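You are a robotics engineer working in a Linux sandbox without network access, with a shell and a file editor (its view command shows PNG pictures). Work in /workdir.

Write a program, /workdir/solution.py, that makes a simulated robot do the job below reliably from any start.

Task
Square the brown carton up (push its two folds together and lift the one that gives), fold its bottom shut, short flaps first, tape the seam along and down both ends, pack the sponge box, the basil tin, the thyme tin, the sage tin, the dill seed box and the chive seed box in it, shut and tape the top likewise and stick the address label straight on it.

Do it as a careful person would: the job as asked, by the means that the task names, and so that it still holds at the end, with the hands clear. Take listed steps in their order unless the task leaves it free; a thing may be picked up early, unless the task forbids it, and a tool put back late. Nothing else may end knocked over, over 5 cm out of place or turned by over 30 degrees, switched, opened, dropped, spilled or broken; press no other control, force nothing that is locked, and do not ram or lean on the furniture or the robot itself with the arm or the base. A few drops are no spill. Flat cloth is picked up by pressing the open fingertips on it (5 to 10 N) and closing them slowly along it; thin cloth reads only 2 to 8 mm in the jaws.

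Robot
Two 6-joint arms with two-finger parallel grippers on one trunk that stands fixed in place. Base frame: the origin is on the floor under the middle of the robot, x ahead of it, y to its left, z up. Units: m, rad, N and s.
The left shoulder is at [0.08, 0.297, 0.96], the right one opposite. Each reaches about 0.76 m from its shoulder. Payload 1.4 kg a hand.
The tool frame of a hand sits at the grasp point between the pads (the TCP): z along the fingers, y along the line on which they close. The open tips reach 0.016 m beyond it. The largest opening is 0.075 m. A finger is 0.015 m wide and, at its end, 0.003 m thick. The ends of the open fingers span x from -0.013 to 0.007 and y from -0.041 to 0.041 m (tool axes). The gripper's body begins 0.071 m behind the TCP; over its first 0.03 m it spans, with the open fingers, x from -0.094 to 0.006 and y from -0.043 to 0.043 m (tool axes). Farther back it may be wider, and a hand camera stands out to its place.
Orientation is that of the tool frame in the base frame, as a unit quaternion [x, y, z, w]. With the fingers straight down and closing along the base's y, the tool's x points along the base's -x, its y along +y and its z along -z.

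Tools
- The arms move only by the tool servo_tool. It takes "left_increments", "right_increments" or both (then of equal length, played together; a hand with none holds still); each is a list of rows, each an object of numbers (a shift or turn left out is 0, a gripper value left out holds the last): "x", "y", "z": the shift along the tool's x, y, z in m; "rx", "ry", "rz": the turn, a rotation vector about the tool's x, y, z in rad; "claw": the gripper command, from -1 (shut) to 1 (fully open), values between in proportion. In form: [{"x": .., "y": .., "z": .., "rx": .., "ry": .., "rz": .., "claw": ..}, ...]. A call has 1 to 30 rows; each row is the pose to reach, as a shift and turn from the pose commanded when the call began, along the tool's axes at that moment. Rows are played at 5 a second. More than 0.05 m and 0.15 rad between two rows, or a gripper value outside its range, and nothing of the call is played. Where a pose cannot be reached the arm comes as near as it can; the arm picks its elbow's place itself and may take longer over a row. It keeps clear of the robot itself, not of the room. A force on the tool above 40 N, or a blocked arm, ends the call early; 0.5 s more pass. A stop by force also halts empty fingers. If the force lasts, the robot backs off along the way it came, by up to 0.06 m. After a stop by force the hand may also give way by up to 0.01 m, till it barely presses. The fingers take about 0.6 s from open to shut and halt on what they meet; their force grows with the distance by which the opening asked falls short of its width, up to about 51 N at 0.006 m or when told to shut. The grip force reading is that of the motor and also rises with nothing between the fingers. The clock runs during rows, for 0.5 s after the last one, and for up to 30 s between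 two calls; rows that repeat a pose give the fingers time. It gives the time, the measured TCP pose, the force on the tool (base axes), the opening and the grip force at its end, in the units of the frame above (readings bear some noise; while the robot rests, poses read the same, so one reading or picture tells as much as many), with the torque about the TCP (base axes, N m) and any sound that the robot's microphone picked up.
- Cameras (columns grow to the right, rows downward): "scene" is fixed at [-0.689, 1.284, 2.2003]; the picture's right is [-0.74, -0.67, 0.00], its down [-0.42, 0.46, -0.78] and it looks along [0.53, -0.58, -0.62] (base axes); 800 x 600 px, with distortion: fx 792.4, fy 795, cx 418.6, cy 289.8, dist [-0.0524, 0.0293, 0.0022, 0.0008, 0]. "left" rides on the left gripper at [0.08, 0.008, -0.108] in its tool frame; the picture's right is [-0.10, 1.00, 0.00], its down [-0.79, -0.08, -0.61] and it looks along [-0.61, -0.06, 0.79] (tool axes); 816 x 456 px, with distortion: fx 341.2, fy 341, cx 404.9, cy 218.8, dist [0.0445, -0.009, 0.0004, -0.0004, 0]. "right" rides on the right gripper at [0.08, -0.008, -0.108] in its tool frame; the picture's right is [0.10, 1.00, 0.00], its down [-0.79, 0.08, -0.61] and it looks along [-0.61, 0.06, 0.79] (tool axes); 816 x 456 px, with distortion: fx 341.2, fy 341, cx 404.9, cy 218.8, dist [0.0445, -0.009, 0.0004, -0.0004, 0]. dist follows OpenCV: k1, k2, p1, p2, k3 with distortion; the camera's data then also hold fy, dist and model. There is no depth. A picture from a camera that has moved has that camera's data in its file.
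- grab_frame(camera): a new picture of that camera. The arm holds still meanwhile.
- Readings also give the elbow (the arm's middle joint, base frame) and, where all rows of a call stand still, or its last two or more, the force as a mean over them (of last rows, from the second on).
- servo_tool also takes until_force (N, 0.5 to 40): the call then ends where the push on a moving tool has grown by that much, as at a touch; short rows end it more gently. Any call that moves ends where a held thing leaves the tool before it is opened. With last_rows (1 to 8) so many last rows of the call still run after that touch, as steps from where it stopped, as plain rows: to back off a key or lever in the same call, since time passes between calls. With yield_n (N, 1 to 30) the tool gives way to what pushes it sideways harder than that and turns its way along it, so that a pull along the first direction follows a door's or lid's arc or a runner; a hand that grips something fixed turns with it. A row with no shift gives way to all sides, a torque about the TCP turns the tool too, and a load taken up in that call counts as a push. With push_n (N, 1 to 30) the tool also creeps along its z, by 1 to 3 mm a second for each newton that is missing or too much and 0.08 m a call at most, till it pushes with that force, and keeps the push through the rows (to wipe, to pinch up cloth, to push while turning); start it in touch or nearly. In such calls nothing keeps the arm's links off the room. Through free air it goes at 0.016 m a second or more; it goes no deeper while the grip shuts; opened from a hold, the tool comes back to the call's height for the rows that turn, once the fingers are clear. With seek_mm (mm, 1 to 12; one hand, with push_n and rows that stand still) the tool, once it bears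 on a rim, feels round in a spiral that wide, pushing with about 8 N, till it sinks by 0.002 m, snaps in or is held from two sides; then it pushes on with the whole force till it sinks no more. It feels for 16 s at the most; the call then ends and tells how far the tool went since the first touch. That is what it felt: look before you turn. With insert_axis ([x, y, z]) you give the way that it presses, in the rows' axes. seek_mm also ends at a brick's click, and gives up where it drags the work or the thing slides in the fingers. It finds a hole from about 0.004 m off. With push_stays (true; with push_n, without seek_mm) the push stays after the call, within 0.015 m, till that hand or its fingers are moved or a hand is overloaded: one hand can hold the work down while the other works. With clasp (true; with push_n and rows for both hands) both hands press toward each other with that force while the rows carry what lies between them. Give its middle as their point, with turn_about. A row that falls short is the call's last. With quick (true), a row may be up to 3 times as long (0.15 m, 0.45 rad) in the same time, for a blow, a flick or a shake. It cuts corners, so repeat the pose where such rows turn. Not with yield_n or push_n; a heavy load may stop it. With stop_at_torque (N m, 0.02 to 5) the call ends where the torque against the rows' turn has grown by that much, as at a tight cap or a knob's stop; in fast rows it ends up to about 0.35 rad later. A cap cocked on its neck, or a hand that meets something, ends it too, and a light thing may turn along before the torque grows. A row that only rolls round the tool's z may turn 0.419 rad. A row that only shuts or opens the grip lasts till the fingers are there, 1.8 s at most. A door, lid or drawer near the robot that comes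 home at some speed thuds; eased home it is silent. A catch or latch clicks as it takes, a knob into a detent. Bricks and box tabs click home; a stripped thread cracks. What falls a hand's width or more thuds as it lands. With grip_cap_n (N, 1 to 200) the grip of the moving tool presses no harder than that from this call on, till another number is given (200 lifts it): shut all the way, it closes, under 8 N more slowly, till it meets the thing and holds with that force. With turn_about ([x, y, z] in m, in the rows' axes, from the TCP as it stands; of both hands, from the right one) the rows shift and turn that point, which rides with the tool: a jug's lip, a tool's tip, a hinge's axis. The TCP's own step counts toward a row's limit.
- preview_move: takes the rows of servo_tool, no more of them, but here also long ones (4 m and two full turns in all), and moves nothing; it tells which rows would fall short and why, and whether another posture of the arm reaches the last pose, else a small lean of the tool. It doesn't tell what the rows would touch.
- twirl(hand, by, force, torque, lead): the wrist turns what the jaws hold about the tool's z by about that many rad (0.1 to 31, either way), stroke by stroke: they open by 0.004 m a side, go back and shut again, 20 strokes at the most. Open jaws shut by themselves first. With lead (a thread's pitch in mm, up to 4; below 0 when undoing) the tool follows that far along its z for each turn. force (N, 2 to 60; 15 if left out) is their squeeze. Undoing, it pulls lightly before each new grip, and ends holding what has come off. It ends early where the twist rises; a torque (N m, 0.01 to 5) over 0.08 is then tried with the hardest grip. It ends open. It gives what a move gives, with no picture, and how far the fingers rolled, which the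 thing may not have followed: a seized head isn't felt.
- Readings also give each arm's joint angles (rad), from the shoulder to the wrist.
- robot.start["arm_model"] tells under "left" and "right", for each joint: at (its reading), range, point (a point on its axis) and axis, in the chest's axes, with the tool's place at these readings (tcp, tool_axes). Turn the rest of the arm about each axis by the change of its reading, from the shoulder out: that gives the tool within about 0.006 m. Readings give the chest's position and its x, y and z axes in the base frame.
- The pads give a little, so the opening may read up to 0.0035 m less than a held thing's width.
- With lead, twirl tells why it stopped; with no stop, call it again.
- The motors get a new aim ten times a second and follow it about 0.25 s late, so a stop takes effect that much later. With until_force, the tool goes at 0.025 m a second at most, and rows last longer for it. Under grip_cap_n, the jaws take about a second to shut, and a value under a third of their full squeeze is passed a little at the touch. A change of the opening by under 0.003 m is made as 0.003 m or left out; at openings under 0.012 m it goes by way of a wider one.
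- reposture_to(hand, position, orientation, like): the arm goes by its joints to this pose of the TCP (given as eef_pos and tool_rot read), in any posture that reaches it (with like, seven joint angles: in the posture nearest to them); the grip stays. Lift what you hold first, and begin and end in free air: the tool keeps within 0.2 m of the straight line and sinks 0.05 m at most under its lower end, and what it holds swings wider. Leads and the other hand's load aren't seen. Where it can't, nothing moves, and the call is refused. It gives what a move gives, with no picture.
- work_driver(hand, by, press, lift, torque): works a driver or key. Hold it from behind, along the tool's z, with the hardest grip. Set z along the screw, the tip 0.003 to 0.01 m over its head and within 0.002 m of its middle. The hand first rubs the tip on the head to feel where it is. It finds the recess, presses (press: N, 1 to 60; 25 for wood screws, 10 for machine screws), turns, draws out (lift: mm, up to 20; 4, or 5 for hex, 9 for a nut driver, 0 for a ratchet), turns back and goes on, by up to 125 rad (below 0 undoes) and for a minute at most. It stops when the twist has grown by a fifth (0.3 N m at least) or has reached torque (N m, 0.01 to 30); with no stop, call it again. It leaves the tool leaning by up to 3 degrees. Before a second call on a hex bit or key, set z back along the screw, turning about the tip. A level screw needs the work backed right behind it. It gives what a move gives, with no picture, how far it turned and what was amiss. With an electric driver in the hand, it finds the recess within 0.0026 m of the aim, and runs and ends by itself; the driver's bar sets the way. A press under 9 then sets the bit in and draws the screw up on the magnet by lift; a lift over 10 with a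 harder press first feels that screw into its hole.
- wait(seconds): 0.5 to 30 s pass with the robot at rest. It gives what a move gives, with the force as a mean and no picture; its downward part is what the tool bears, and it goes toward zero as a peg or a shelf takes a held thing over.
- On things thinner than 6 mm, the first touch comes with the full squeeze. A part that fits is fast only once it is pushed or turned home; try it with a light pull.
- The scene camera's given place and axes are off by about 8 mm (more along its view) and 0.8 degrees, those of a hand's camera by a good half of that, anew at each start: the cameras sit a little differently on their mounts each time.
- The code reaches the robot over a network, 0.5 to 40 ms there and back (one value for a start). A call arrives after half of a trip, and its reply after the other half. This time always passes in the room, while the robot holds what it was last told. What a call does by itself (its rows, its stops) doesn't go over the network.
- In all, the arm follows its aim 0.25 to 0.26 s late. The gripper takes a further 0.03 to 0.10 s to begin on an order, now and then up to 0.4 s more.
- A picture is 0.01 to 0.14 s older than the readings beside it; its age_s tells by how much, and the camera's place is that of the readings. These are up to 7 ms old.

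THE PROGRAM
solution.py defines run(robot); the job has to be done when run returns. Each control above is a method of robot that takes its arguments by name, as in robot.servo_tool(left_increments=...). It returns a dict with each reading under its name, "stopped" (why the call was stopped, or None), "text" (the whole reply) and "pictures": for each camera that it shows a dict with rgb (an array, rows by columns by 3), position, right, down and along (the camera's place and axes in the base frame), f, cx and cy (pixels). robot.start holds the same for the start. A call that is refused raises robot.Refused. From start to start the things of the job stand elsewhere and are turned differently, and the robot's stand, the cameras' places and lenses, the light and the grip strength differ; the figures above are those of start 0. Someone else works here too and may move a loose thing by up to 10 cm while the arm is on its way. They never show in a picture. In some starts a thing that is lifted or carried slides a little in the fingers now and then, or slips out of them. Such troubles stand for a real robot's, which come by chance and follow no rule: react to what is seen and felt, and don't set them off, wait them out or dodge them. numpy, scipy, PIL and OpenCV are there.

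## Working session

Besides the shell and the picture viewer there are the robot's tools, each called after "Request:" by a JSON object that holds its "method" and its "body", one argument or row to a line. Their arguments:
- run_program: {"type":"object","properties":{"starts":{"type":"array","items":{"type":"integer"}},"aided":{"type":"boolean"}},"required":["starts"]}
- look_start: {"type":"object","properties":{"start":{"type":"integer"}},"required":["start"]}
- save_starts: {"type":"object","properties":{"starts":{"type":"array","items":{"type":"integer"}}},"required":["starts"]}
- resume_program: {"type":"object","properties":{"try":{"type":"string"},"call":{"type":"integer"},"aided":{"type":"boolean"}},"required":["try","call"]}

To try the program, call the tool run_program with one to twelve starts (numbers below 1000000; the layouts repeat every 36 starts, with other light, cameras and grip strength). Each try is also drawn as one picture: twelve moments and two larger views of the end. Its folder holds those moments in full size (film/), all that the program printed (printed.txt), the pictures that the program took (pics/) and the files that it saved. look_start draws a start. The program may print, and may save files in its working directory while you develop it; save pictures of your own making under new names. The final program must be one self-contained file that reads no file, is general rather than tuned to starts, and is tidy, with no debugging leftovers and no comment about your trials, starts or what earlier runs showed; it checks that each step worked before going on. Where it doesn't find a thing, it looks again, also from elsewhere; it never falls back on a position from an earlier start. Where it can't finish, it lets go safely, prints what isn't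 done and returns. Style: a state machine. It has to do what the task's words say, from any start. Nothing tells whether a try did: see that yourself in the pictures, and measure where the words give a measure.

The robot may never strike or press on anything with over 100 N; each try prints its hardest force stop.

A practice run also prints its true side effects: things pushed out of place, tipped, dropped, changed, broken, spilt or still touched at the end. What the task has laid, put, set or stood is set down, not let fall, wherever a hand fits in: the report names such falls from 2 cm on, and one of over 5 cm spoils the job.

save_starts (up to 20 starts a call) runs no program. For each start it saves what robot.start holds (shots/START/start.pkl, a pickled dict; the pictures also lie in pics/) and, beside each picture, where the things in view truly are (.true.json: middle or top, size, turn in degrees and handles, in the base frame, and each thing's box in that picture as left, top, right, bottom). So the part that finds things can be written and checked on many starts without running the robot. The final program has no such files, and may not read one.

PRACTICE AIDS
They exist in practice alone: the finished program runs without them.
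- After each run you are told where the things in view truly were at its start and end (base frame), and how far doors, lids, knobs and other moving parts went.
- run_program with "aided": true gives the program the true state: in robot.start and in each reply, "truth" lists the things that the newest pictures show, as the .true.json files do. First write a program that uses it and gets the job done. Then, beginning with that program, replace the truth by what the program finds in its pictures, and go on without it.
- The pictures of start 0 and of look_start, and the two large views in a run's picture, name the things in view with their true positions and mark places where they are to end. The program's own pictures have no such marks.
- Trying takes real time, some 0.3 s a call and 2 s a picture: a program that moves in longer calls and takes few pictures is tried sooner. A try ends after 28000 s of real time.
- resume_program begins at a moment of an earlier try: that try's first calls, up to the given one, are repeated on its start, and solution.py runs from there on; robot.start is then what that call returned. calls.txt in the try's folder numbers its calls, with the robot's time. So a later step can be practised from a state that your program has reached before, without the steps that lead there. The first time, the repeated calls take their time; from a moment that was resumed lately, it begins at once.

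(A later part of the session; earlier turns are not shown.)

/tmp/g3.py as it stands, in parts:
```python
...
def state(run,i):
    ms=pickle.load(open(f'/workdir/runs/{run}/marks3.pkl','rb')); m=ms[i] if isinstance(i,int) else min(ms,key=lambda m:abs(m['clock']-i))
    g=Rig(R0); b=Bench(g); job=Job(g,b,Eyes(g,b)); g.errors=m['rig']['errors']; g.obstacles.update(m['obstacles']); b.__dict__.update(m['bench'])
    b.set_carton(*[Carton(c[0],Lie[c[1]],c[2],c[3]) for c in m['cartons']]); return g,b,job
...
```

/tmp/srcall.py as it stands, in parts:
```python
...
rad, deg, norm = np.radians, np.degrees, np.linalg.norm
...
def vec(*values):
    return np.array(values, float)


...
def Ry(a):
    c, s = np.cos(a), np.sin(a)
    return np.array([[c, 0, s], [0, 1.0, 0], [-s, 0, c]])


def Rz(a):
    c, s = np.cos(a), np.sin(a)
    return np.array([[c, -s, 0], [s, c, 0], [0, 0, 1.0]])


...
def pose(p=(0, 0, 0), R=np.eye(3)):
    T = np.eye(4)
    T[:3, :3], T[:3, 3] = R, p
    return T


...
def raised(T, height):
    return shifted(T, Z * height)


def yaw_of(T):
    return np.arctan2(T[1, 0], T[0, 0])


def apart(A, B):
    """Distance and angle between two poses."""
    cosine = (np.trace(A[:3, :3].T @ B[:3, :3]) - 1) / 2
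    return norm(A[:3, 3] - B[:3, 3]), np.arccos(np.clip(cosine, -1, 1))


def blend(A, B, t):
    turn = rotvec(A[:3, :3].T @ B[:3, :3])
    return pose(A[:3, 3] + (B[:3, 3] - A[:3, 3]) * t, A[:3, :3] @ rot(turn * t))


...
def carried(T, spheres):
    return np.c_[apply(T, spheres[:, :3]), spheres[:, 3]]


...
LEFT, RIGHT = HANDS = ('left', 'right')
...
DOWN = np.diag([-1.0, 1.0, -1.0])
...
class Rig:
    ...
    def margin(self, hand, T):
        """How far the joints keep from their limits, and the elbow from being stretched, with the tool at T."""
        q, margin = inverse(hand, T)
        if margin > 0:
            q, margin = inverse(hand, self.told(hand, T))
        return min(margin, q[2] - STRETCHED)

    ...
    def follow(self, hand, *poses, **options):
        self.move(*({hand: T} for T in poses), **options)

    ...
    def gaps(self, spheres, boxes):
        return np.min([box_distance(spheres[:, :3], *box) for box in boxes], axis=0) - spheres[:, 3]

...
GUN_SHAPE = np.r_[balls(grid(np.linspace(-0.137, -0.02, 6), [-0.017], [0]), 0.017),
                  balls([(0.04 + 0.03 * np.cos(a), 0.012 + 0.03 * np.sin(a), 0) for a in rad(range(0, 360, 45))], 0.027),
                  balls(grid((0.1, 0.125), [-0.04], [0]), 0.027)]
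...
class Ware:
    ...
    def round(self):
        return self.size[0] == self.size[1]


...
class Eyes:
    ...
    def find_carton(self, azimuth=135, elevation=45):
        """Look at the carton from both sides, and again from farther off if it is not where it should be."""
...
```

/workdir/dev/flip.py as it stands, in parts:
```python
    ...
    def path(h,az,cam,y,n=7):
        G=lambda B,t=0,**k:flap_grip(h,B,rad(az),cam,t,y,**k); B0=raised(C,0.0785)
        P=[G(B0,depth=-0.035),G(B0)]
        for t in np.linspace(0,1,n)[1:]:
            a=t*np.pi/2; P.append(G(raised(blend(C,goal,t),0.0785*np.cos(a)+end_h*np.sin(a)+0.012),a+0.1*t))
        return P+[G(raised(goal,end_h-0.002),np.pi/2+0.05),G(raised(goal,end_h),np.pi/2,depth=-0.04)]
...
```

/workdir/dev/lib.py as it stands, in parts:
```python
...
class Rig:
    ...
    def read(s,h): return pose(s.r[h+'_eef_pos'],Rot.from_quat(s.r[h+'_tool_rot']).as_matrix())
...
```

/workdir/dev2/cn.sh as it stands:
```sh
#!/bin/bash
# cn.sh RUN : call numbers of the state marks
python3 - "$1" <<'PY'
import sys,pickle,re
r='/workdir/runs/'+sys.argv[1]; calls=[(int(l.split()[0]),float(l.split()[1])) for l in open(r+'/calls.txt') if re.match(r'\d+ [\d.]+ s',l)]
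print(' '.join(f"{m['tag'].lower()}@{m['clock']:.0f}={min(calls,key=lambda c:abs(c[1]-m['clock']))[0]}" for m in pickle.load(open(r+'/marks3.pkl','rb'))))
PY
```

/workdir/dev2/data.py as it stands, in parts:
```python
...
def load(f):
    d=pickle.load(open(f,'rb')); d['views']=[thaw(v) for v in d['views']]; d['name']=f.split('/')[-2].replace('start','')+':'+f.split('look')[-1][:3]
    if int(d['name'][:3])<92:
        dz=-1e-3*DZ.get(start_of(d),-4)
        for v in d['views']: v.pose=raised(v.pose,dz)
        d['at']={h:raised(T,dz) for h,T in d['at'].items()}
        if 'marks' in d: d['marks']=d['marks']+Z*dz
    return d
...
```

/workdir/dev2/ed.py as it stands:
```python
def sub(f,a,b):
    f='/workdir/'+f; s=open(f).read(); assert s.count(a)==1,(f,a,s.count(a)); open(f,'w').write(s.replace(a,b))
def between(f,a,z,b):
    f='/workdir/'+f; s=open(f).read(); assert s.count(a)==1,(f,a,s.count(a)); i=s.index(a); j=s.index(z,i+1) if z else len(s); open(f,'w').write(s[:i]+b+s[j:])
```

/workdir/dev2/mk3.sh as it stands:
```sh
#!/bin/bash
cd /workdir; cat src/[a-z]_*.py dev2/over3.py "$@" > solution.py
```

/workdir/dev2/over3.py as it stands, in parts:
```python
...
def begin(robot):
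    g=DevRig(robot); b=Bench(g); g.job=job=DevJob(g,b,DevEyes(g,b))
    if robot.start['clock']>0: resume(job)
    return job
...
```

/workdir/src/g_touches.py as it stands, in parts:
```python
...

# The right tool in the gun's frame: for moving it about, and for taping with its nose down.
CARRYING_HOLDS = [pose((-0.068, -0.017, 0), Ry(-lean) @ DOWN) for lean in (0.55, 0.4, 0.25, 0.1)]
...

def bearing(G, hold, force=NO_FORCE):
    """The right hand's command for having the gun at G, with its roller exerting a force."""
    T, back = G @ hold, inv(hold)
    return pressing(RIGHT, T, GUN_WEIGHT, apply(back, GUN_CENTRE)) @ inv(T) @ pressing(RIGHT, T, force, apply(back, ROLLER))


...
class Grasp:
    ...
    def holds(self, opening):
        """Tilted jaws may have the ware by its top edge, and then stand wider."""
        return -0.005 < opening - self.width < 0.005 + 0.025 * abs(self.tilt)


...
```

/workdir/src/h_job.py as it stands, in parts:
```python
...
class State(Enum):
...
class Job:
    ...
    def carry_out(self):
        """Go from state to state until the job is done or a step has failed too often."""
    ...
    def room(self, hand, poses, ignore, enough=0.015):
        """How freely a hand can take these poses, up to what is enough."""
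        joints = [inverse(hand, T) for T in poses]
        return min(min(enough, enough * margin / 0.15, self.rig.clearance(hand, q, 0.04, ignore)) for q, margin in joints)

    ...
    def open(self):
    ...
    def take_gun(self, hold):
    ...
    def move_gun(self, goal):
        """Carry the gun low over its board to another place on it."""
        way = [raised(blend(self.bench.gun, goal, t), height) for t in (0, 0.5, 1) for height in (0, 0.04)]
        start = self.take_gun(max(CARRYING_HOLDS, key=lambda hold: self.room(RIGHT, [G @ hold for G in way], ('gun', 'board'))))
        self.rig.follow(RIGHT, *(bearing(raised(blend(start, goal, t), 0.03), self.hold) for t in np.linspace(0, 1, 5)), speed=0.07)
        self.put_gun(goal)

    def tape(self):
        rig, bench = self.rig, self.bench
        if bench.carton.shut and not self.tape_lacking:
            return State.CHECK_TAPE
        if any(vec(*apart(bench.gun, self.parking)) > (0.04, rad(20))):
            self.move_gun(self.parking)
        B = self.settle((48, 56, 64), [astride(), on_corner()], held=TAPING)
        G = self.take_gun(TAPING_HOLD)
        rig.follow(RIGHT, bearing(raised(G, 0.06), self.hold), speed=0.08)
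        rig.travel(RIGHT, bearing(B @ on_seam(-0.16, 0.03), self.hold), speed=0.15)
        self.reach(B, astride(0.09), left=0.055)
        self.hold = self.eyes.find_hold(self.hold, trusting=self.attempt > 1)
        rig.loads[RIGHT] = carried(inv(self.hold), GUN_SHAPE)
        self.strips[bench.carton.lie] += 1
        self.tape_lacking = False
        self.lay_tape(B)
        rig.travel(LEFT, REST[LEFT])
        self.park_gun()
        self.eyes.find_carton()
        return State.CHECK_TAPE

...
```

```bash
cd /workdir && python3 - <<'E'
import sys; sys.path.insert(0,'dev2')
from ed import *
g='src/g_touches.py'; h='src/h_job.py'
between(g,"# The right tool in the gun's frame:",'def bearing(','''def on_handle(along, lean, turn=0.0):
    return pose((along, -0.017, 0), Ry(-lean) @ DOWN @ Rz(turn))


# The right tool in the gun's frame: for moving it about, for moving it out of a tight place, and for taping with its nose down.
CARRYING_HOLDS = [on_handle(-0.068, lean) for lean in (0.55, 0.4, 0.25, 0.1)]
SPARE_HOLDS = [on_handle(along, lean, np.pi) for along, lean in ((-0.045, 0), (-0.068, -0.1), (-0.068, -0.25), (-0.085, -0.4))]
TAPING_HOLD = on_handle(-0.045, 0, np.pi)


''')
sub(h,'''        start = self.take_gun(max(CARRYING_HOLDS, key=lambda hold: self.room(RIGHT, [G @ hold for G in way], ('gun', 'board'))))
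''','''        holds = CARRYING_HOLDS + SPARE_HOLDS
        rooms = vec(*(self.room(RIGHT, [G @ hold for G in way], ('gun', 'board')) for hold in holds))
        rooms[len(CARRYING_HOLDS):] -= 0.016
        start = self.take_gun(holds[rooms.argmax()])
''')
sub(h,"rig.follow(RIGHT, bearing(raised(G, 0.06), self.hold), speed=0.08)","rig.follow(RIGHT, bearing(raised(G, 0.14), self.hold), speed=0.08)")
E
cat > /tmp/g5.py <<'E'
exec(open('/tmp/g3.py').read().split("if __name__")[0])
import os
seen=set()
for f in sorted(glob.glob('/workdir/runs/1[01]*/marks3.pkl'))[::-1]:
    run=f.split('/')[-2]; lay=int(run.split('start')[1])%36
    ms=pickle.load(open(f,'rb')); ks=[i for i,m in enumerate(ms) if m['tag']=='TAPE']
    if lay in seen or not ks: continue
    seen.add(lay); g,b,job=state(run,ks[0]); P=job.parking; holds=CARRYING_HOLDS+SPARE_HOLDS
    way=[raised(blend(b.gun,P,t),h) for t in (0,0.5,1) for h in (0,0.04)]
    rooms=[round(job.room(RIGHT,[G@hold for G in way],('gun','board'))*1e3) for hold in holds]
    r=np.random.default_rng(0); out=[]
    for _ in range(30):
        G=P@pose((*r.normal(0,0.035,2),0),Rz(r.normal(0,0.25)))
        if g.gaps(carried(G,GUN_SHAPE),[g.obstacles['feeder']]).min()<-0.002 or not any(vec(*apart(G,P))>(0.04,rad(20))): continue
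        way=[raised(blend(G,P,t),h) for t in (0,0.5,1) for h in (0,0.04)]
        rr=[job.room(RIGHT,[G@hold for G in way],('gun','board','carton')) for hold in holds]; out.append((max(rr[:4]),max(rr)))
    out=np.array(out)
    print(lay,P[:2,3],round(deg(yaw_of(P))),'lift margin',round(g.margin(RIGHT,raised(P,0.14)@TAPING_HOLD),2),rooms,len(out),(out<-0.008).sum(0),(out.min(0)*1e3).round())
E
python3 /tmp/g5.py; bash dev2/cn.sh 119_start112 | tail -12
```

```text
20 [ 0.418 -0.217] 68 lift margin 0.12 [1, 4, -1, -6, -81, -81, -83, -85] 15 [6 1] [-42. -10.]
21 [ 0.363 -0.283] 55 lift margin 0.12 [9, 7, 9, 7, -107, -107, -107, -107] 17 [5 1] [-34.  -8.]
13 [ 0.279 -0.338] 60 lift margin 0.49 [1, 6, 5, -1, -97, -97, -98, -99] 15 [6 3] [-43. -17.]
4 [ 0.336 -0.341] 63 lift margin 0.46 [1, 7, 9, 7, -78, -78, -81, -83] 17 [5 2] [-43. -11.]
10 [ 0.378 -0.362] 51 lift margin 0.29 [9, 7, 9, 7, -92, -91, -93, -94] 17 [4 1] [-28.  -8.]
8 [ 0.37  -0.375] 45 lift margin 0.25 [9, 7, 9, 7, -96, -96, -97, -98] 17 [1 1] [-11.  -8.]
2 [ 0.266 -0.334] 59 lift margin 0.44 [-14, -7, 1, -3, -99, -98, -100, -100] 14 [7 2] [-38. -19.]
0 [ 0.407 -0.404] 53 lift margin 0.38 [9, 7, 9, 7, -79, -79, -82, -83] 17 [5 1] [-31.  -8.]
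3 [ 0.358 -0.353] 54 lift margin 0.33 [9, 7, 9, 7, -89, -89, -90, -92] 17 [5 1] [-32.  -8.]
9 [ 0.466 -0.374] 53 lift margin 0.27 [3, 6, 5, -1, -105, -105, -105, -106] 15 [1 1] [-14. -14.]
6 [ 0.329 -0.276] 63 lift margin 0.26 [-2, 5, 5, -1, -102, -102, -102, -103] 15 [6 2] [-46. -15.]
5 [ 0.43 -0.26] 65 lift margin 0.2 [-4, 4, 5, -1, -104, -104, -105, -105] 15 [7 1] [-47. -15.]
7 [ 0.385 -0.302] 59 lift margin 0.22 [3, 6, 5, -1, -105, -105, -105, -106] 15 [5 2] [-39. -15.]
1 [ 0.311 -0.375] 52 lift margin 0.41 [9, 7, 9, 7, -82, -82, -85, -86] 17 [4 1] [-30.  -8.]
12 [ 0.32  -0.332] 47 lift margin 0.18 [3, 6, 5, -1, -96, -96, -97, -98] 15 [1 1] [-14. -14.]
11 [ 0.361 -0.331] 56 lift margin 0.3 [9, 7, 9, 7, -92, -92, -93, -94] 17 [5 1] [-35.  -8.]
19 [ 0.279 -0.397] 51 lift margin 0.51 [-4, 4, 5, -1, -88, -88, -90, -92] 15 [1 1] [-14. -14.]
18 [ 0.264 -0.398] 69 lift margin 0.4 [-9, 2, 5, -1, -60, -59, -65, -68] 15 [8 2] [-48. -17.]
16 [ 0.406 -0.279] 59 lift margin 0.13 [3, 4, -1, -6, -83, -83, -85, -86] 15 [1 0] [-9. -5.]
17 [ 0.307 -0.35 ] 56 lift margin 0.44 [9, 7, 9, 7, -85, -84, -87, -89] 17 [5 1] [-35.  -8.]
15 [ 0.362 -0.417] 49 lift margin 0.45 [9, 7, 9, 7, -78, -78, -81, -82] 17 [4 1] [-23.  -8.]
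14 [ 0.344 -0.275] 57 lift margin 0.17 [9, 7, 9, 7, -108, -108, -108, -108] 17 [5 1] [-36.  -8.]
open@159=100 open@273=129 square@287=134 square@346=152 stand@346=152 stand@402=168 fold_short@402=168 fold_short@543=221 fold_long@543=221 fold_long@609=240 fold_long@670=258 tape@670=258 tape@768=304 tape@791=314 tape@813=324 tape@837=336 tape@862=348 tape@884=358 tape@908=370 tape@932=382
```

```bash
cd /workdir && cat dev2/y3.py; cat > dev2/y4.py <<'E'
def run(robot):
    job=begin(robot); job.until=(State.CHECK_TAPE,); job.eyes.find_carton(); job.carry_out(); print('END',round(job.rig.reply['clock']))
E
bash dev2/mk3.sh dev2/y4.py
```

```text
def run(robot):
    job=begin(robot); g=job.rig; job.until=(State.PACK,)
    if robot.start['clock']>0: job.eyes.find_carton()
    job.carry_out(); print('END',job.state.name,round(g.reply['clock']),brief(list(g.truth.values())))
```

Request:
{"method": "resume_program", "body": {
  "try": "119_start112",
  "call": 304,
  "aided": true
}}

```text
start 112: the program ran to its end; ended at 933 s after 74 calls; force stops 0; side effects: none; picture: runs/120_start112/film.png
truly, at the start (base frame, m): brown carton middle [0.435, 0.112, 0.742], turned -74.0 degrees; sponge box middle [0.45, 0.359, 0.77], turned 88.0 degrees; brown carton inside top [0.392, 0.1, 0.818], turned -74.0 degrees; basil tin middle [0.626, 0.444, 0.765], turned 78.0 degrees; thyme tin middle [0.539, 0.45, 0.765], turned 86.0 degrees; sage tin middle [0.451, 0.456, 0.765], turned 94.0 degrees; dill seed box middle [0.622, 0.347, 0.761], turned 83.0 degrees; chive seed box middle [0.54, 0.353, 0.761], turned 86.0 degrees; address label middle [0.489, -0.423, 0.824], turned -78.0 degrees; brown carton front bottom flap middle [0.349, 0.088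, 0.742], turned to 0.0 degrees (shut 90.0, open 0.0); brown carton left bottom flap middle [0.343, 0.123, 0.748], turned to 0.0 degrees (shut 90.0, open 0.0); brown carton back bottom flap middle [0.39, -0.056, 0.751], turned to 0.0 degrees (shut 90.0, open 0.0); brown carton left wall middle [0.425, 0.146, 0.748], turned to 2.0 degrees (shut 90.0, open 0.0); brown carton back wall middle [0.476, -0.032, 0.751], turned to 178.0 degrees (shut 90.0, open 0.0); brown carton left top flap middle [0.507, 0.169, 0.748], turned to 0.0 degrees (shut 90.0, open 0.0); brown carton front top flap middle [0.52, 0.136, 0.742], turned to 0.0 degrees (shut 90.0, open 0.0)
truly, at the end (base frame, m): brown carton middle [0.365, -0.12, 0.866], turned -41.0 degrees; sponge box middle [0.45, 0.359, 0.77], turned 88.0 degrees; brown carton inside top [0.415, -0.062, 0.911], turned -41.0 degrees; basil tin middle [0.626, 0.444, 0.765], turned 78.0 degrees; thyme tin middle [0.539, 0.45, 0.765], turned 86.0 degrees; sage tin middle [0.451, 0.456, 0.765], turned 94.0 degrees; dill seed box middle [0.622, 0.347, 0.761], turned 83.0 degrees; chive seed box middle [0.54, 0.353, 0.761], turned 86.0 degrees; address label middle [0.489, -0.423, 0.824], turned -78.0 degrees; brown carton left bottom flap middle [0.36, -0.017, 0.912], turned to 91.5 degrees (shut 90.0, open 0.0); brown carton front bottom flap middle [0.39, -0.091, 0.917], turned to 90.3 degrees (shut 90.0, open 0.0); brown carton left wall middle [0.333, 0.009, 0.866], turned to 87.5 degrees (shut 90.0, open 0.0); brown carton right bottom flap middle [0.474, -0.111, 0.91], turned to 94.7 degrees (shut 90.0, open 0.0); brown carton back bottom flap middle [0.445, -0.037, 0.917], turned to 90.4 degrees (shut 90.0, open 0.0);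 brown carton right wall middle [0.502, -0.137, 0.866], turned to 87.5 degrees (shut 90.0, open 0.0); green tape gun middle [0.336, -0.342, 0.778], turned 62.0 degrees
truly, parts that move: brown carton front bottom flap turns from 90 (shut) to 0 (open) degrees: 0 at the start, -10.9 to 90.4 on the way, 90.3 at the end; brown carton left bottom flap turns from 90 (shut) to 0 (open) degrees: 0 at the start, 0 to 152.4 on the way, 91.5 at the end; brown carton back bottom flap turns from 90 (shut) to 0 (open) degrees: 0 at the start, -9.5 to 90.4 on the way, 90.4 at the end; brown carton left wall turns from 90 (shut) to 0 (open) degrees: 2 at the start, 2 to 135 on the way, 87.5 at the end; brown carton back wall turns from 90 (shut) to 0 (open) degrees: 178 at the start, 45 to 178 on the way, 92.5 at the end; brown carton left top flap turns from 90 (shut) to 0 (open) degrees: 0 at the start, 0 to 0.7 on the way, 0.6 at the end; brown carton front top flap turns from 90 (shut) to 0 (open) degrees: 0 at the start, -0.7 to 1 on the way, -0.2 at the end; brown carton back top flap turns from 90 (shut) to 0 (open) degrees: 0 at the start, 0 to 2 on the way, 0.5 at the end
resumed 119_start112 TAPE 768 0.0
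TAPE 773; END 933
```

```bash
cd /workdir && cp -r src old/src_ctx21b && cat src/[a-z]_*.py > solution.py && python3 -c "import ast;ast.parse(open('solution.py').read());print('ok')"
```

```text
ok
```

Request:
{"method": "run_program", "body": {
  "starts": [25,26,27,28,29],
  "aided": false
}}

```text
start 25: the program ran to its end; ended at 2159 s after 841 calls; force stops 1, the hardest at 50 N; side effects: none; picture: runs/121_start25/film.png
truly, at the start (base frame, m): brown carton middle [0.546, 0.067, 0.742], turned -126.0 degrees; sponge box middle [0.6, 0.359, 0.77], turned -124.0 degrees; brown carton inside top [0.51, 0.093, 0.818], turned -126.0 degrees; basil tin middle [0.405, 0.382, 0.765], turned -134.0 degrees; thyme tin middle [0.476, 0.33, 0.765], turned -126.0 degrees; sage tin middle [0.547, 0.278, 0.765], turned -119.0 degrees; dill seed box middle [0.461, 0.462, 0.761], turned -129.0 degrees; chive seed box middle [0.527, 0.413, 0.761], turned -127.0 degrees; address label middle [0.502, -0.45, 0.824], turned -82.0 degrees; brown carton right bottom flap middle [0.369, -0.034, 0.744], turned to -0.0 degrees (shut 90.0, open 0.0); brown carton back bottom flap middle [0.386, -0.003, 0.751], turned to 0.0 degrees (shut 90.0, open 0.0); brown carton right wall middle [0.438, -0.084, 0.744], turned to 2.0 degrees (shut 90.0, open 0.0); brown carton back wall middle [0.458, -0.055, 0.751], turned to 178.0 degrees (shut 90.0, open 0.0); goods board middle [0.506, 0.37, 0.744], turned -126.0 degrees; brown carton front bottom flap middle [0.474, 0.119, 0.742], turned to 0.0 degrees (shut 90.0, open 0.0); brown carton left bottom flap middle [0.498, 0.145, 0.748], turned to 0.0 degrees (shut 90.0, open 0.0)
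truly, at the end (base frame, m): brown carton middle [0.53, -0.055, 0.792], turned -80.0 degrees; address label middle [0.42, -0.085, 0.846], turned 10.0 degrees; green tape gun middle [0.481, -0.316, 0.778], turned 8.0 degrees; brown carton right top flap middle [0.467, -0.145, 0.839], turned to 90.4 degrees (shut 90.0, open 0.0); brown carton right wall middle [0.475, -0.182, 0.792], turned to 87.4 degrees (shut 90.0, open 0.0); tape board middle [0.498, -0.382, 0.744], turned -82.0 degrees; brown carton back top flap middle [0.417, -0.082, 0.843], turned to 90.0 degrees (shut 90.0, open 0.0); label feeder middle [0.528, -0.446, 0.786], turned -82.0 degrees; brown carton back wall middle [0.38, -0.089, 0.793], turned to 92.6 degrees (shut 90.0, open 0.0); goods board middle [0.505, 0.37, 0.744], turned -127.0 degrees; brown carton front top flap middle [0.492, -0.062, 0.843], turned to 90.3 degrees (shut 90.0, open 0.0); brown carton left top flap middle [0.443, 0.001, 0.838], turned to 92.4 degrees (shut 90.0, open 0.0); brown carton left bottom flap middle [0.443, 0.001, 0.745], turned to 89.7 degrees (shut 90.0, open 0.0); brown carton left wall middle [0.435, 0.038, 0.792], turned to 87.4 degrees (shut 90.0, open 0.0)
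truly, parts that move: brown carton right bottom flap turns from 90 (shut) to 0 (open) degrees: -0 at the start, -0 to 154.2 on the way, 89.7 at the end; brown carton back bottom flap turns from 90 (shut) to 0 (open) degrees: 0 at the start, -9.4 to 90.4 on the way, 90 at the end; brown carton right wall turns from 90 (shut) to 0 (open) degrees: 2 at the start, 2 to 135.1 on the way, 87.4 at the end; brown carton back wall turns from 90 (shut) to 0 (open) degrees: 178 at the start, 45 to 178 on the way, 92.6 at the end; brown carton front bottom flap turns from 90 (shut) to 0 (open) degrees: 0 at the start, -8.8 to 90.4 on the way, 90 at the end; brown carton left bottom flap turns from 90 (shut) to 0 (open) degrees: 0 at the start, 0 to 152.4 on the way, 89.7 at the end; brown carton left wall turns from 90 (shut) to 0 (open) degrees: 2 at the start, 2 to 116 on the way, 87.4 at the end; brown carton back top flap turns from 90 (shut) to 0 (open) degrees: 0 at the start, -9.3 to 90.3 on the way, 90 at the end
Trying to open the flat carton: a hand met something.
Trying to pack the goods: what the hand is to take has been moved.
Trying to pack the goods: what the hand is to take has been moved.

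start 26: the program ran to its end; ended at 1923 s after 755 calls; force stops 0; side effects: none; picture: runs/121_start26/film.png
truly, at the start (base frame, m): brown carton middle [0.52, 0.103, 0.742], turned -99.0 degrees; sponge box middle [0.382, 0.472, 0.77], turned 28.0 degrees; brown carton inside top [0.476, 0.11, 0.818], turned -99.0 degrees; basil tin middle [0.543, 0.36, 0.765], turned 18.0 degrees; thyme tin middle [0.505, 0.44, 0.765], turned 26.0 degrees; sage tin middle [0.467, 0.519, 0.765], turned 34.0 degrees; dill seed box middle [0.457, 0.317, 0.761], turned 23.0 degrees; chive seed box middle [0.421, 0.39, 0.761], turned 25.0 degrees; address label middle [0.547, -0.393, 0.824], turned -87.0 degrees; brown carton back bottom flap middle [0.41, -0.032, 0.751], turned to 0.0 degrees (shut 90.0, open 0.0); goods board middle [0.46, 0.418, 0.744], turned 26.0 degrees; brown carton right bottom flap middle [0.409, -0.067, 0.744], turned to -0.0 degrees (shut 90.0, open 0.0); brown carton front bottom flap middle [0.433, 0.117, 0.742], turned to 0.0 degrees (shut 90.0, open 0.0); brown carton left bottom flap middle [0.442, 0.151, 0.748], turned to 0.0 degrees (shut 90.0, open 0.0); brown carton back wall middle [0.498, -0.045, 0.751], turned to 178.0 degrees (shut 90.0, open 0.0); brown carton left wall middle [0.526, 0.138, 0.748], turned to 2.0 degrees (shut 90.0, open 0.0)
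truly, at the end (base frame, m): brown carton middle [0.551, 0.092, 0.792], turned -78.0 degrees; address label middle [0.442, 0.063, 0.845], turned 11.0 degrees; goods board middle [0.46, 0.418, 0.744], turned 26.0 degrees; label feeder middle [0.573, -0.392, 0.786], turned -87.0 degrees; tape board middle [0.549, -0.325, 0.744], turned -87.0 degrees; green tape gun middle [0.544, -0.258, 0.778], turned 3.0 degrees; brown carton left wall middle [0.453, 0.182, 0.792], turned to 87.4 degrees (shut 90.0, open 0.0); brown carton right wall middle [0.5, -0.037, 0.792], turned to 87.4 degrees (shut 90.0, open 0.0); brown carton left top flap middle [0.463, 0.145, 0.838], turned to 91.7 degrees (shut 90.0, open 0.0); brown carton right top flap middle [0.49, 0.0, 0.838], turned to 92.0 degrees (shut 90.0, open 0.0); brown carton back top flap middle [0.44, 0.062, 0.843], turned to 90.1 degrees (shut 90.0, open 0.0); brown carton back wall middle [0.402, 0.054, 0.793], turned to 92.6 degrees (shut 90.0, open 0.0)
truly, parts that move: brown carton back bottom flap turns from 90 (shut) to 0 (open) degrees: 0 at the start, -2.5 to 90.4 on the way, 89.9 at the end; brown carton right bottom flap turns from 90 (shut) to 0 (open) degrees: -0 at the start, -0 to 154.5 on the way, 89.7 at the end; brown carton front bottom flap turns from 90 (shut) to 0 (open) degrees: 0 at the start, -1.5 to 90.4 on the way, 89.9 at the end; brown carton left bottom flap turns from 90 (shut) to 0 (open) degrees: 0 at the start, 0 to 152.2 on the way, 89.7 at the end; brown carton back wall turns from 90 (shut) to 0 (open) degrees: 178 at the start, 45 to 178 on the way, 92.6 at the end; brown carton left wall turns from 90 (shut) to 0 (open) degrees: 2 at the start, 2 to 116.3 on the way, 87.4 at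 the end; brown carton front top flap turns from 90 (shut) to 0 (open) degrees: 0 at the start, -8.7 to 90.4 on the way, 90.2 at the end; brown carton left top flap turns from 90 (shut) to 0 (open) degrees: 0 at the start, 0 to 153.4 on the way, 91.7 at the end

start 27: the program ran to its end; ended at 2142 s after 832 calls; force stops 0; side effects: none; picture: runs/121_start27/film.png
truly, at the start (base frame, m): brown carton middle [0.475, 0.058, 0.742], turned -54.0 degrees; sponge box middle [0.442, 0.399, 0.77], turned 45.0 degrees; brown carton inside top [0.438, 0.032, 0.818], turned -54.0 degrees; basil tin middle [0.628, 0.339, 0.765], turned 35.0 degrees; thyme tin middle [0.569, 0.404, 0.765], turned 43.0 degrees; sage tin middle [0.509, 0.469, 0.765], turned 50.0 degrees; dill seed box middle [0.558, 0.272, 0.761], turned 40.0 degrees; chive seed box middle [0.503, 0.333, 0.761], turned 42.0 degrees; address label middle [0.541, -0.457, 0.824], turned -89.0 degrees; brown carton left bottom flap middle [0.385, 0.037, 0.748], turned to 0.0 degrees (shut 90.0, open 0.0); brown carton front bottom flap middle [0.403, 0.006, 0.742], turned to 0.0 degrees (shut 90.0, open 0.0); brown carton left wall middle [0.454, 0.086, 0.748], turned to 2.0 degrees (shut 90.0, open 0.0); brown carton back bottom flap middle [0.49, -0.116, 0.751], turned to 0.0 degrees (shut 90.0, open 0.0); brown carton back wall middle [0.562, -0.064, 0.751], turned to 178.0 degrees (shut 90.0, open 0.0); brown carton left top flap middle [0.523, 0.136, 0.748], turned to 0.0 degrees (shut 90.0, open 0.0); brown carton front top flap middle [0.547, 0.11, 0.742], turned to 0.0 degrees (shut 90.0, open 0.0)
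truly, at the end (base frame, m): brown carton middle [0.53, -0.054, 0.792], turned -79.0 degrees; address label middle [0.422, -0.078, 0.845], turned 10.0 degrees; brown carton right top flap middle [0.468, -0.145, 0.838], turned to 92.2 degrees (shut 90.0, open 0.0); brown carton right wall middle [0.477, -0.182, 0.792], turned to 87.4 degrees (shut 90.0, open 0.0); brown carton back top flap middle [0.418, -0.083, 0.843], turned to 90.2 degrees (shut 90.0, open 0.0); brown carton back wall middle [0.381, -0.09, 0.792], turned to 92.6 degrees (shut 90.0, open 0.0); green tape gun middle [0.538, -0.324, 0.778], turned 0.0 degrees; tape board middle [0.545, -0.388, 0.744], turned -89.0 degrees; label feeder middle [0.567, -0.456, 0.786], turned -89.0 degrees; brown carton front top flap middle [0.493, -0.061, 0.843], turned to 90.3 degrees (shut 90.0, open 0.0); goods board middle [0.532, 0.37, 0.744], turned 43.0 degrees; brown carton left top flap middle [0.443, 0.001, 0.837], turned to 93.1 degrees (shut 90.0, open 0.0); brown carton left bottom flap middle [0.443, 0.001, 0.745], turned to 89.7 degrees (shut 90.0, open 0.0); brown carton left wall middle [0.434, 0.038, 0.792], turned to 87.4 degrees (shut 90.0, open 0.0)
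truly, parts that move: brown carton left bottom flap turns from 90 (shut) to 0 (open) degrees: 0 at the start, 0 to 153.3 on the way, 89.7 at the end; brown carton front bottom flap turns from 90 (shut) to 0 (open) degrees: 0 at the start, -1.5 to 90.5 on the way, 90 at the end; brown carton left wall turns from 90 (shut) to 0 (open) degrees: 2 at the start, 2 to 116.5 on the way, 87.4 at the end; brown carton back bottom flap turns from 90 (shut) to 0 (open) degrees: 0 at the start, -1.5 to 90.4 on the way, 90 at the end; brown carton back wall turns from 90 (shut) to 0 (open) degrees: 178 at the start, 45 to 178 on the way, 92.6 at the end; brown carton left top flap turns from 90 (shut) to 0 (open) degrees: 0 at the start, 0 to 155.4 on the way, 93.1 at the end; brown carton front top flap turns from 90 (shut) to 0 (open) degrees: 0 at the start, -9.2 to 90.4 on the way, 90.3 at the end; brown carton right bottom flap turns from 90 (shut) to 0 (open) degrees: -0 at the start, -0 to 157.8 on the way, 89.7 at the end

start 28: the program ran to its end; ended at 2019 s after 800 calls; force stops 0; side effects: none; picture: runs/121_start28/film.png
truly, at the start (base frame, m): brown carton middle [0.473, 0.156, 0.742], turned -82.0 degrees; sponge box middle [0.6, 0.368, 0.77], turned -172.0 degrees; brown carton inside top [0.429, 0.15, 0.818], turned -82.0 degrees; basil tin middle [0.486, 0.527, 0.765], turned 178.0 degrees; thyme tin middle [0.495, 0.44, 0.765], turned -174.0 degrees; sage tin middle [0.504, 0.352, 0.765], turned -166.0 degrees; dill seed box middle [0.582, 0.539, 0.761], turned -177.0 degrees; chive seed box middle [0.591, 0.458, 0.761], turned -174.0 degrees; address label middle [0.525, -0.341, 0.824], turned -80.0 degrees; brown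 carton back bottom flap middle [0.405, -0.004, 0.751], turned to 0.0 degrees (shut 90.0, open 0.0); brown carton right bottom flap middle [0.414, -0.039, 0.744], turned to -0.0 degrees (shut 90.0, open 0.0); brown carton front bottom flap middle [0.385, 0.144, 0.742], turned to 0.0 degrees (shut 90.0, open 0.0); brown carton left bottom flap middle [0.384, 0.179, 0.748], turned to 0.0 degrees (shut 90.0, open 0.0); brown carton back wall middle [0.493, 0.007, 0.751], turned to 178.0 degrees (shut 90.0, open 0.0); brown carton left wall middle [0.468, 0.191, 0.748], turned to 2.0 degrees (shut 90.0, open 0.0); brown carton back top flap middle [0.581, 0.019, 0.751], turned to 0.0 degrees (shut 90.0, open 0.0)
truly, at the end (base frame, m): brown carton middle [0.519, 0.092, 0.792], turned -78.0 degrees; address label middle [0.413, 0.061, 0.845], turned 11.0 degrees; label feeder middle [0.552, -0.336, 0.786], turned -79.0 degrees; tape board middle [0.519, -0.273, 0.744], turned -79.0 degrees; green tape gun middle [0.499, -0.209, 0.778], turned 10.0 degrees; goods board middle [0.545, 0.445, 0.744], turned -174.0 degrees; brown carton left wall middle [0.422, 0.183, 0.792], turned to 87.4 degrees (shut 90.0, open 0.0); brown carton right wall middle [0.467, -0.036, 0.792], turned to 87.4 degrees (shut 90.0, open 0.0); brown carton left top flap middle [0.431, 0.146, 0.838], turned to 92.0 degrees (shut 90.0, open 0.0); brown carton right top flap middle [0.458, 0.001, 0.839], turned to 90.5 degrees (shut 90.0, open 0.0); brown carton left bottom flap middle [0.431, 0.146, 0.745], turned to 89.7 degrees (shut 90.0, open 0.0); brown carton back top flap middle [0.407, 0.063, 0.843], turned to 90.1 degrees (shut 90.0, open 0.0); brown carton back wall middle [0.37, 0.055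, 0.792], turned to 92.6 degrees (shut 90.0, open 0.0); brown carton front top flap middle [0.482, 0.085, 0.843], turned to 90.3 degrees (shut 90.0, open 0.0)
truly, parts that move: brown carton back bottom flap turns from 90 (shut) to 0 (open) degrees: 0 at the start, -2.8 to 90.3 on the way, 90 at the end; brown carton right bottom flap turns from 90 (shut) to 0 (open) degrees: -0 at the start, -0 to 156.3 on the way, 89.7 at the end; brown carton front bottom flap turns from 90 (shut) to 0 (open) degrees: 0 at the start, -1.5 to 90.4 on the way, 90 at the end; brown carton left bottom flap turns from 90 (shut) to 0 (open) degrees: 0 at the start, 0 to 148.7 on the way, 89.7 at the end; brown carton back wall turns from 90 (shut) to 0 (open) degrees: 178 at the start, 45 to 178 on the way, 92.6 at the end; brown carton left wall turns from 90 (shut) to 0 (open) degrees: 2 at the start, 2 to 116.2 on the way, 87.4 at the end; brown carton back top flap turns from 90 (shut) to 0 (open) degrees: 0 at the start, -8.6 to 90.4 on the way, 90.1 at the end; brown carton left top flap turns from 90 (shut) to 0 (open) degrees: 0 at the start, 0 to 153.5 on the way, 92 at the end

start 29: the program ran to its end; ended at 1930 s after 763 calls; force stops 0; side effects: none; picture: runs/121_start29/film.png
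truly, at the start (base frame, m): brown carton middle [0.396, 0.151, 0.742], turned -111.0 degrees; sponge box middle [0.324, 0.555, 0.77], turned -6.0 degrees; brown carton inside top [0.354, 0.167, 0.818], turned -111.0 degrees; basil tin middle [0.395, 0.372, 0.765], turned -17.0 degrees; thyme tin middle [0.408, 0.459, 0.765], turned -9.0 degrees; sage tin middle [0.421, 0.546, 0.765], turned -1.0 degrees; dill seed box middle [0.298, 0.385, 0.761], turned -11.0 degrees; chive seed box middle [0.311, 0.466, 0.761], turned -9.0 degrees; address label middle [0.452, -0.365, 0.824], turned -75.0 degrees; brown carton back bottom flap middle [0.259, 0.043, 0.751], turned to 0.0 degrees (shut 90.0, open 0.0); brown carton back wall middle [0.341, 0.011, 0.751], turned to 178.0 degrees (shut 90.0, open 0.0); goods board middle [0.359, 0.466, 0.744], turned -9.0 degrees; brown carton back top flap middle [0.424, -0.021, 0.751], turned to 0.0 degrees (shut 90.0, open 0.0); brown carton left bottom flap middle [0.329, 0.214, 0.748], turned to 0.0 degrees (shut 90.0, open 0.0); brown carton front bottom flap middle [0.313, 0.183, 0.742], turned to 0.0 degrees (shut 90.0, open 0.0); brown carton left wall middle [0.408, 0.184, 0.748], turned to 2.0 degrees (shut 90.0, open 0.0)
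truly, at the end (base frame, m): brown carton middle [0.508, 0.09, 0.792], turned -80.0 degrees; address label middle [0.4, 0.062, 0.845], turned 10.0 degrees; label feeder middle [0.477, -0.358, 0.786], turned -75.0 degrees; green tape gun middle [0.418, -0.233, 0.778], turned 15.0 degrees; goods board middle [0.359, 0.466, 0.744], turned -9.0 degrees; tape board middle [0.44, -0.298, 0.744], turned -75.0 degrees; brown carton left wall middle [0.413, 0.183, 0.792], turned to 87.4 degrees (shut 90.0, open 0.0); brown carton right wall middle [0.453, -0.037, 0.792], turned to 87.4 degrees (shut 90.0, open 0.0); brown carton left top flap middle [0.422, 0.146, 0.839], turned to 90.4 degrees (shut 90.0, open 0.0); brown carton right top flap middle [0.444, 0.0, 0.839], turned to 89.9 degrees (shut 90.0, open 0.0); brown carton back top flap middle [0.396, 0.063, 0.843], turned to 90.0 degrees (shut 90.0, open 0.0); brown carton left bottom flap middle [0.422, 0.146, 0.745], turned to 89.7 degrees (shut 90.0, open 0.0); brown carton back wall middle [0.358, 0.057, 0.793], turned to 92.6 degrees (shut 90.0, open 0.0); brown carton front top flap middle [0.471, 0.083, 0.843], turned to 90.2 degrees (shut 90.0, open 0.0)
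truly, parts that move: brown carton back bottom flap turns from 90 (shut) to 0 (open) degrees: 0 at the start, -2.6 to 90.3 on the way, 89.9 at the end; brown carton back wall turns from 90 (shut) to 0 (open) degrees: 178 at the start, 45 to 178 on the way, 92.6 at the end; brown carton back top flap turns from 90 (shut) to 0 (open) degrees: 0 at the start, -8.6 to 90.3 on the way, 90 at the end; brown carton left bottom flap turns from 90 (shut) to 0 (open) degrees: 0 at the start, 0 to 148.9 on the way, 89.7 at the end; brown carton front bottom flap turns from 90 (shut) to 0 (open) degrees: 0 at the start, -1.5 to 90.3 on the way, 90 at the end; brown carton left wall turns from 90 (shut) to 0 (open) degrees: 2 at the start, 2 to 116.5 on the way, 87.4 at the end; brown carton left top flap turns from 90 (shut) to 0 (open) degrees: 0 at the start, 0 to 151 on the way, 90.4 at the end; brown carton front top flap turns from 90 (shut) to 0 (open) degrees: 0 at the start, -9 to 90.3 on the way, 90.2 at the end
```

```bash
cd /workdir; cat > dev2/ver.py <<'E'
"""montage per pure run: contents, bottom strip ends, top strip ends, label"""
import sys,glob,json,cv2,numpy as np
def rowsof(run):
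    fs=sorted(glob.glob(f'/workdir/runs/{run}/pics/*_[lr]*.png')); J={f:json.load(open(f[:-3]+'json')) for f in fs}
    n=lambda f:int(f.split('/')[-1][:3]); A=lambda f:np.array(J[f]['along']); P=lambda f:np.array(J[f]['position'])
    pairs=[(a,b) for a,b in zip(fs,fs[1:]) if 'left' in a[-9:] and 'right' in b[-10:] and n(b)==n(a)+1 and n(a)>250]
    def opened(f):
        im=cv2.imread(f); return im[230:300,395:455].mean()>0.55*np.median(im)
    ends=[(a,b) for a,b in pairs if P(a)[1]-P(b)[1]>0.40 and A(a)[1]<-0.5 and A(b)[1]>0.5 and A(a)[2]+A(b)[2]>-1.46 and A(a)[2]<-0.45 and opened(a) and opened(b)]
    last=[p for p in pairs][-1]
    top=[a for a,b in pairs if A(a)[2]<-0.84]
    return fs,ends,last,top
if __name__=='__main__':
    rows=[]
    for run in sys.argv[1:]:
        fs,ends,last,top=rowsof(run); print(run,[a[-12:-9] for a,b in ends],[a[-12:-9] for a in top])
E
python3 dev2/ver.py 121_start2{5,6,7,8,9}
```

```text
121_start25 [] ['251', '270', '339', '397', '514', '598', '637', '667', '703', '834']
121_start26 [] ['351', '458', '485', '508', '531', '555', '580']
121_start27 [] ['261', '282', '430', '520', '546', '570', '593', '617', '641', '671', '707', '822']
121_start28 [] ['375', '463', '491', '514', '538', '594', '635', '793']
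121_start29 [] ['354', '457', '482', '505', '528', '551', '576', '606', '622', '642', '659', '675', '695', '752']
```

```bash
cd /workdir && cat > /tmp/v1.py <<'E'
import sys,glob,json,cv2,numpy as np
run=sys.argv[1]
fs=sorted(glob.glob(f'/workdir/runs/{run}/pics/*_[lr]*.png')); J={f:json.load(open(f[:-3]+'json')) for f in fs}
n=lambda f:int(f.split('/')[-1][:3]); A=lambda f:np.array(J[f]['along']); P=lambda f:np.array(J[f]['position'])
for a,b in zip(fs,fs[1:]):
    if 'left' in a[-9:] and 'right' in b[-10:] and n(b)==n(a)+1 and (330<n(a)<420 or n(a)>690): print(n(a),P(a).round(2),A(a).round(2),P(b).round(2),A(b).round(2))
E
python3 /tmp/v1.py 121_start26
```

```text
351 [0.26 0.04 1.14] [ 0.39 -0.12 -0.91] [ 0.37 -0.23  1.09] [ 0.26  0.53 -0.81]
358 [0.24 0.09 1.02] [ 0.78  0.18 -0.6 ] [ 0.52 -0.22  0.94] [ 0.31  0.95 -0.08]
369 [0.28 0.25 1.09] [ 0.42 -0.5  -0.76] [ 0.24 -0.17  1.09] [ 0.51  0.35 -0.78]
373 [0.34 0.28 1.08] [ 0.27 -0.6  -0.75] [ 0.37 -0.25  1.08] [ 0.12  0.61 -0.79]
378 [0.31 0.21 1.02] [ 0.71 -0.4  -0.58] [ 0.32 -0.21  0.95] [ 0.83  0.55 -0.14]
389 [0.28 0.25 1.09] [ 0.42 -0.5  -0.76] [ 0.24 -0.17  1.09] [ 0.51  0.36 -0.78]
395 [0.23 0.22 0.86] [ 0.88 -0.46  0.14] [ 0.24 -0.2   0.85] [0.86 0.5  0.1 ]
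407 [0.26 0.24 1.08] [ 0.43 -0.5  -0.75] [ 0.28 -0.21  1.07] [ 0.39  0.48 -0.79]
411 [0.27 0.22 0.82] [ 0.88 -0.46  0.09] [ 0.29 -0.2   0.81] [0.87 0.5  0.04]
696 [0.35 0.17 1.04] [ 0.59 -0.55 -0.59] [ 0.57 -0.14  0.98] [0.46 0.67 0.58]
744 [0.26 0.22 1.05] [ 0.59 -0.27 -0.76] [ 0.4  -0.17  1.04] [ 0.24  0.53 -0.81]
749 [0.25 0.13 0.95] [ 0.76  0.24 -0.6 ] [ 0.54 -0.16  0.87] [ 0.28  0.96 -0.05]
760 [0.33 0.29 1.05] [ 0.41 -0.47 -0.78] [ 0.32 -0.12  1.04] [ 0.48  0.39 -0.78]
764 [0.38 0.33 1.04] [ 0.24 -0.61 -0.76] [ 0.44 -0.19  1.03] [ 0.15  0.61 -0.78]
813 [0.33 0.29 1.05] [ 0.41 -0.47 -0.78] [ 0.38 -0.15  1.04] [ 0.35  0.51 -0.79]
```

```bash
cd /workdir && cat > dev2/ver.py <<'E'
"""montage per pure run: contents, bottom strip ends, top strip ends, label"""
import sys,glob,json,cv2,numpy as np
rows=[]
for run in sys.argv[1:]:
    fs=sorted(glob.glob(f'/workdir/runs/{run}/pics/*_[lr]*.png'),key=lambda f:(int(f.split('/')[-1].split('_')[0]),f)); J={f:json.load(open(f[:-3]+'json')) for f in fs}
    n=lambda f:int(f.split('/')[-1].split('_')[0]); A=lambda f:np.array(J[f]['along']); P=lambda f:np.array(J[f]['position'])
    pairs=[(a,b) for a,b in zip(fs,fs[1:]) if 'left' in a[-9:] and 'right' in b[-10:] and n(b)==n(a)+1 and n(a)>250]
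    ends=[(a,b) for a,b in pairs if A(a)[1]<-0.52 and A(b)[1]>0.52 and A(a)[0]+A(b)[0]<0.62 and -0.86<A(a)[2]<-0.6 and -0.86<A(b)[2]<-0.6]
    def pink(f):
        h=cv2.cvtColor(cv2.imread(f),cv2.COLOR_BGR2HSV)[60:300,250:560]; return ((h[...,0]>155)&(h[...,0]<178)&(h[...,1]>60)&(h[...,2]>60)).sum()
    mid=[(a,b) for a,b in pairs if n(a)>n(ends[0][0])+150 and n(a)<n(ends[-1][0])-90]
    held=max((a for a,b in mid),key=pink); inside=max((f for p in mid for f in p if n(f)>n(held)+3),key=pink)
    print(run,[n(a) for a,b in ends],n(held),n(inside))
    ims=[]
    for f in (*ends[0],inside,*ends[-1],pairs[-1][1]):
        im=cv2.imread(f)[20:330,230:580].astype(float); im=np.clip(im*min(2.2,115/np.median(im)),0,255).astype('uint8'); ims.append(cv2.resize(im,(260,230),interpolation=cv2.INTER_AREA))
    row=np.hstack(ims); cv2.putText(row,run,(4,16),0,0.55,(0,255,255),2); rows.append(row)
cv2.imwrite('/tmp/m.png',np.vstack(rows))
E
python3 dev2/ver.py 121_start2{5,6,7,8,9}
```

```text
121_start25 [418, 855] 637 649
121_start26 [373, 764] 580 610
121_start27 [451, 844] 641 689
121_start28 [396, 812] 635 665
121_start29 [376, 774] 576 643
```

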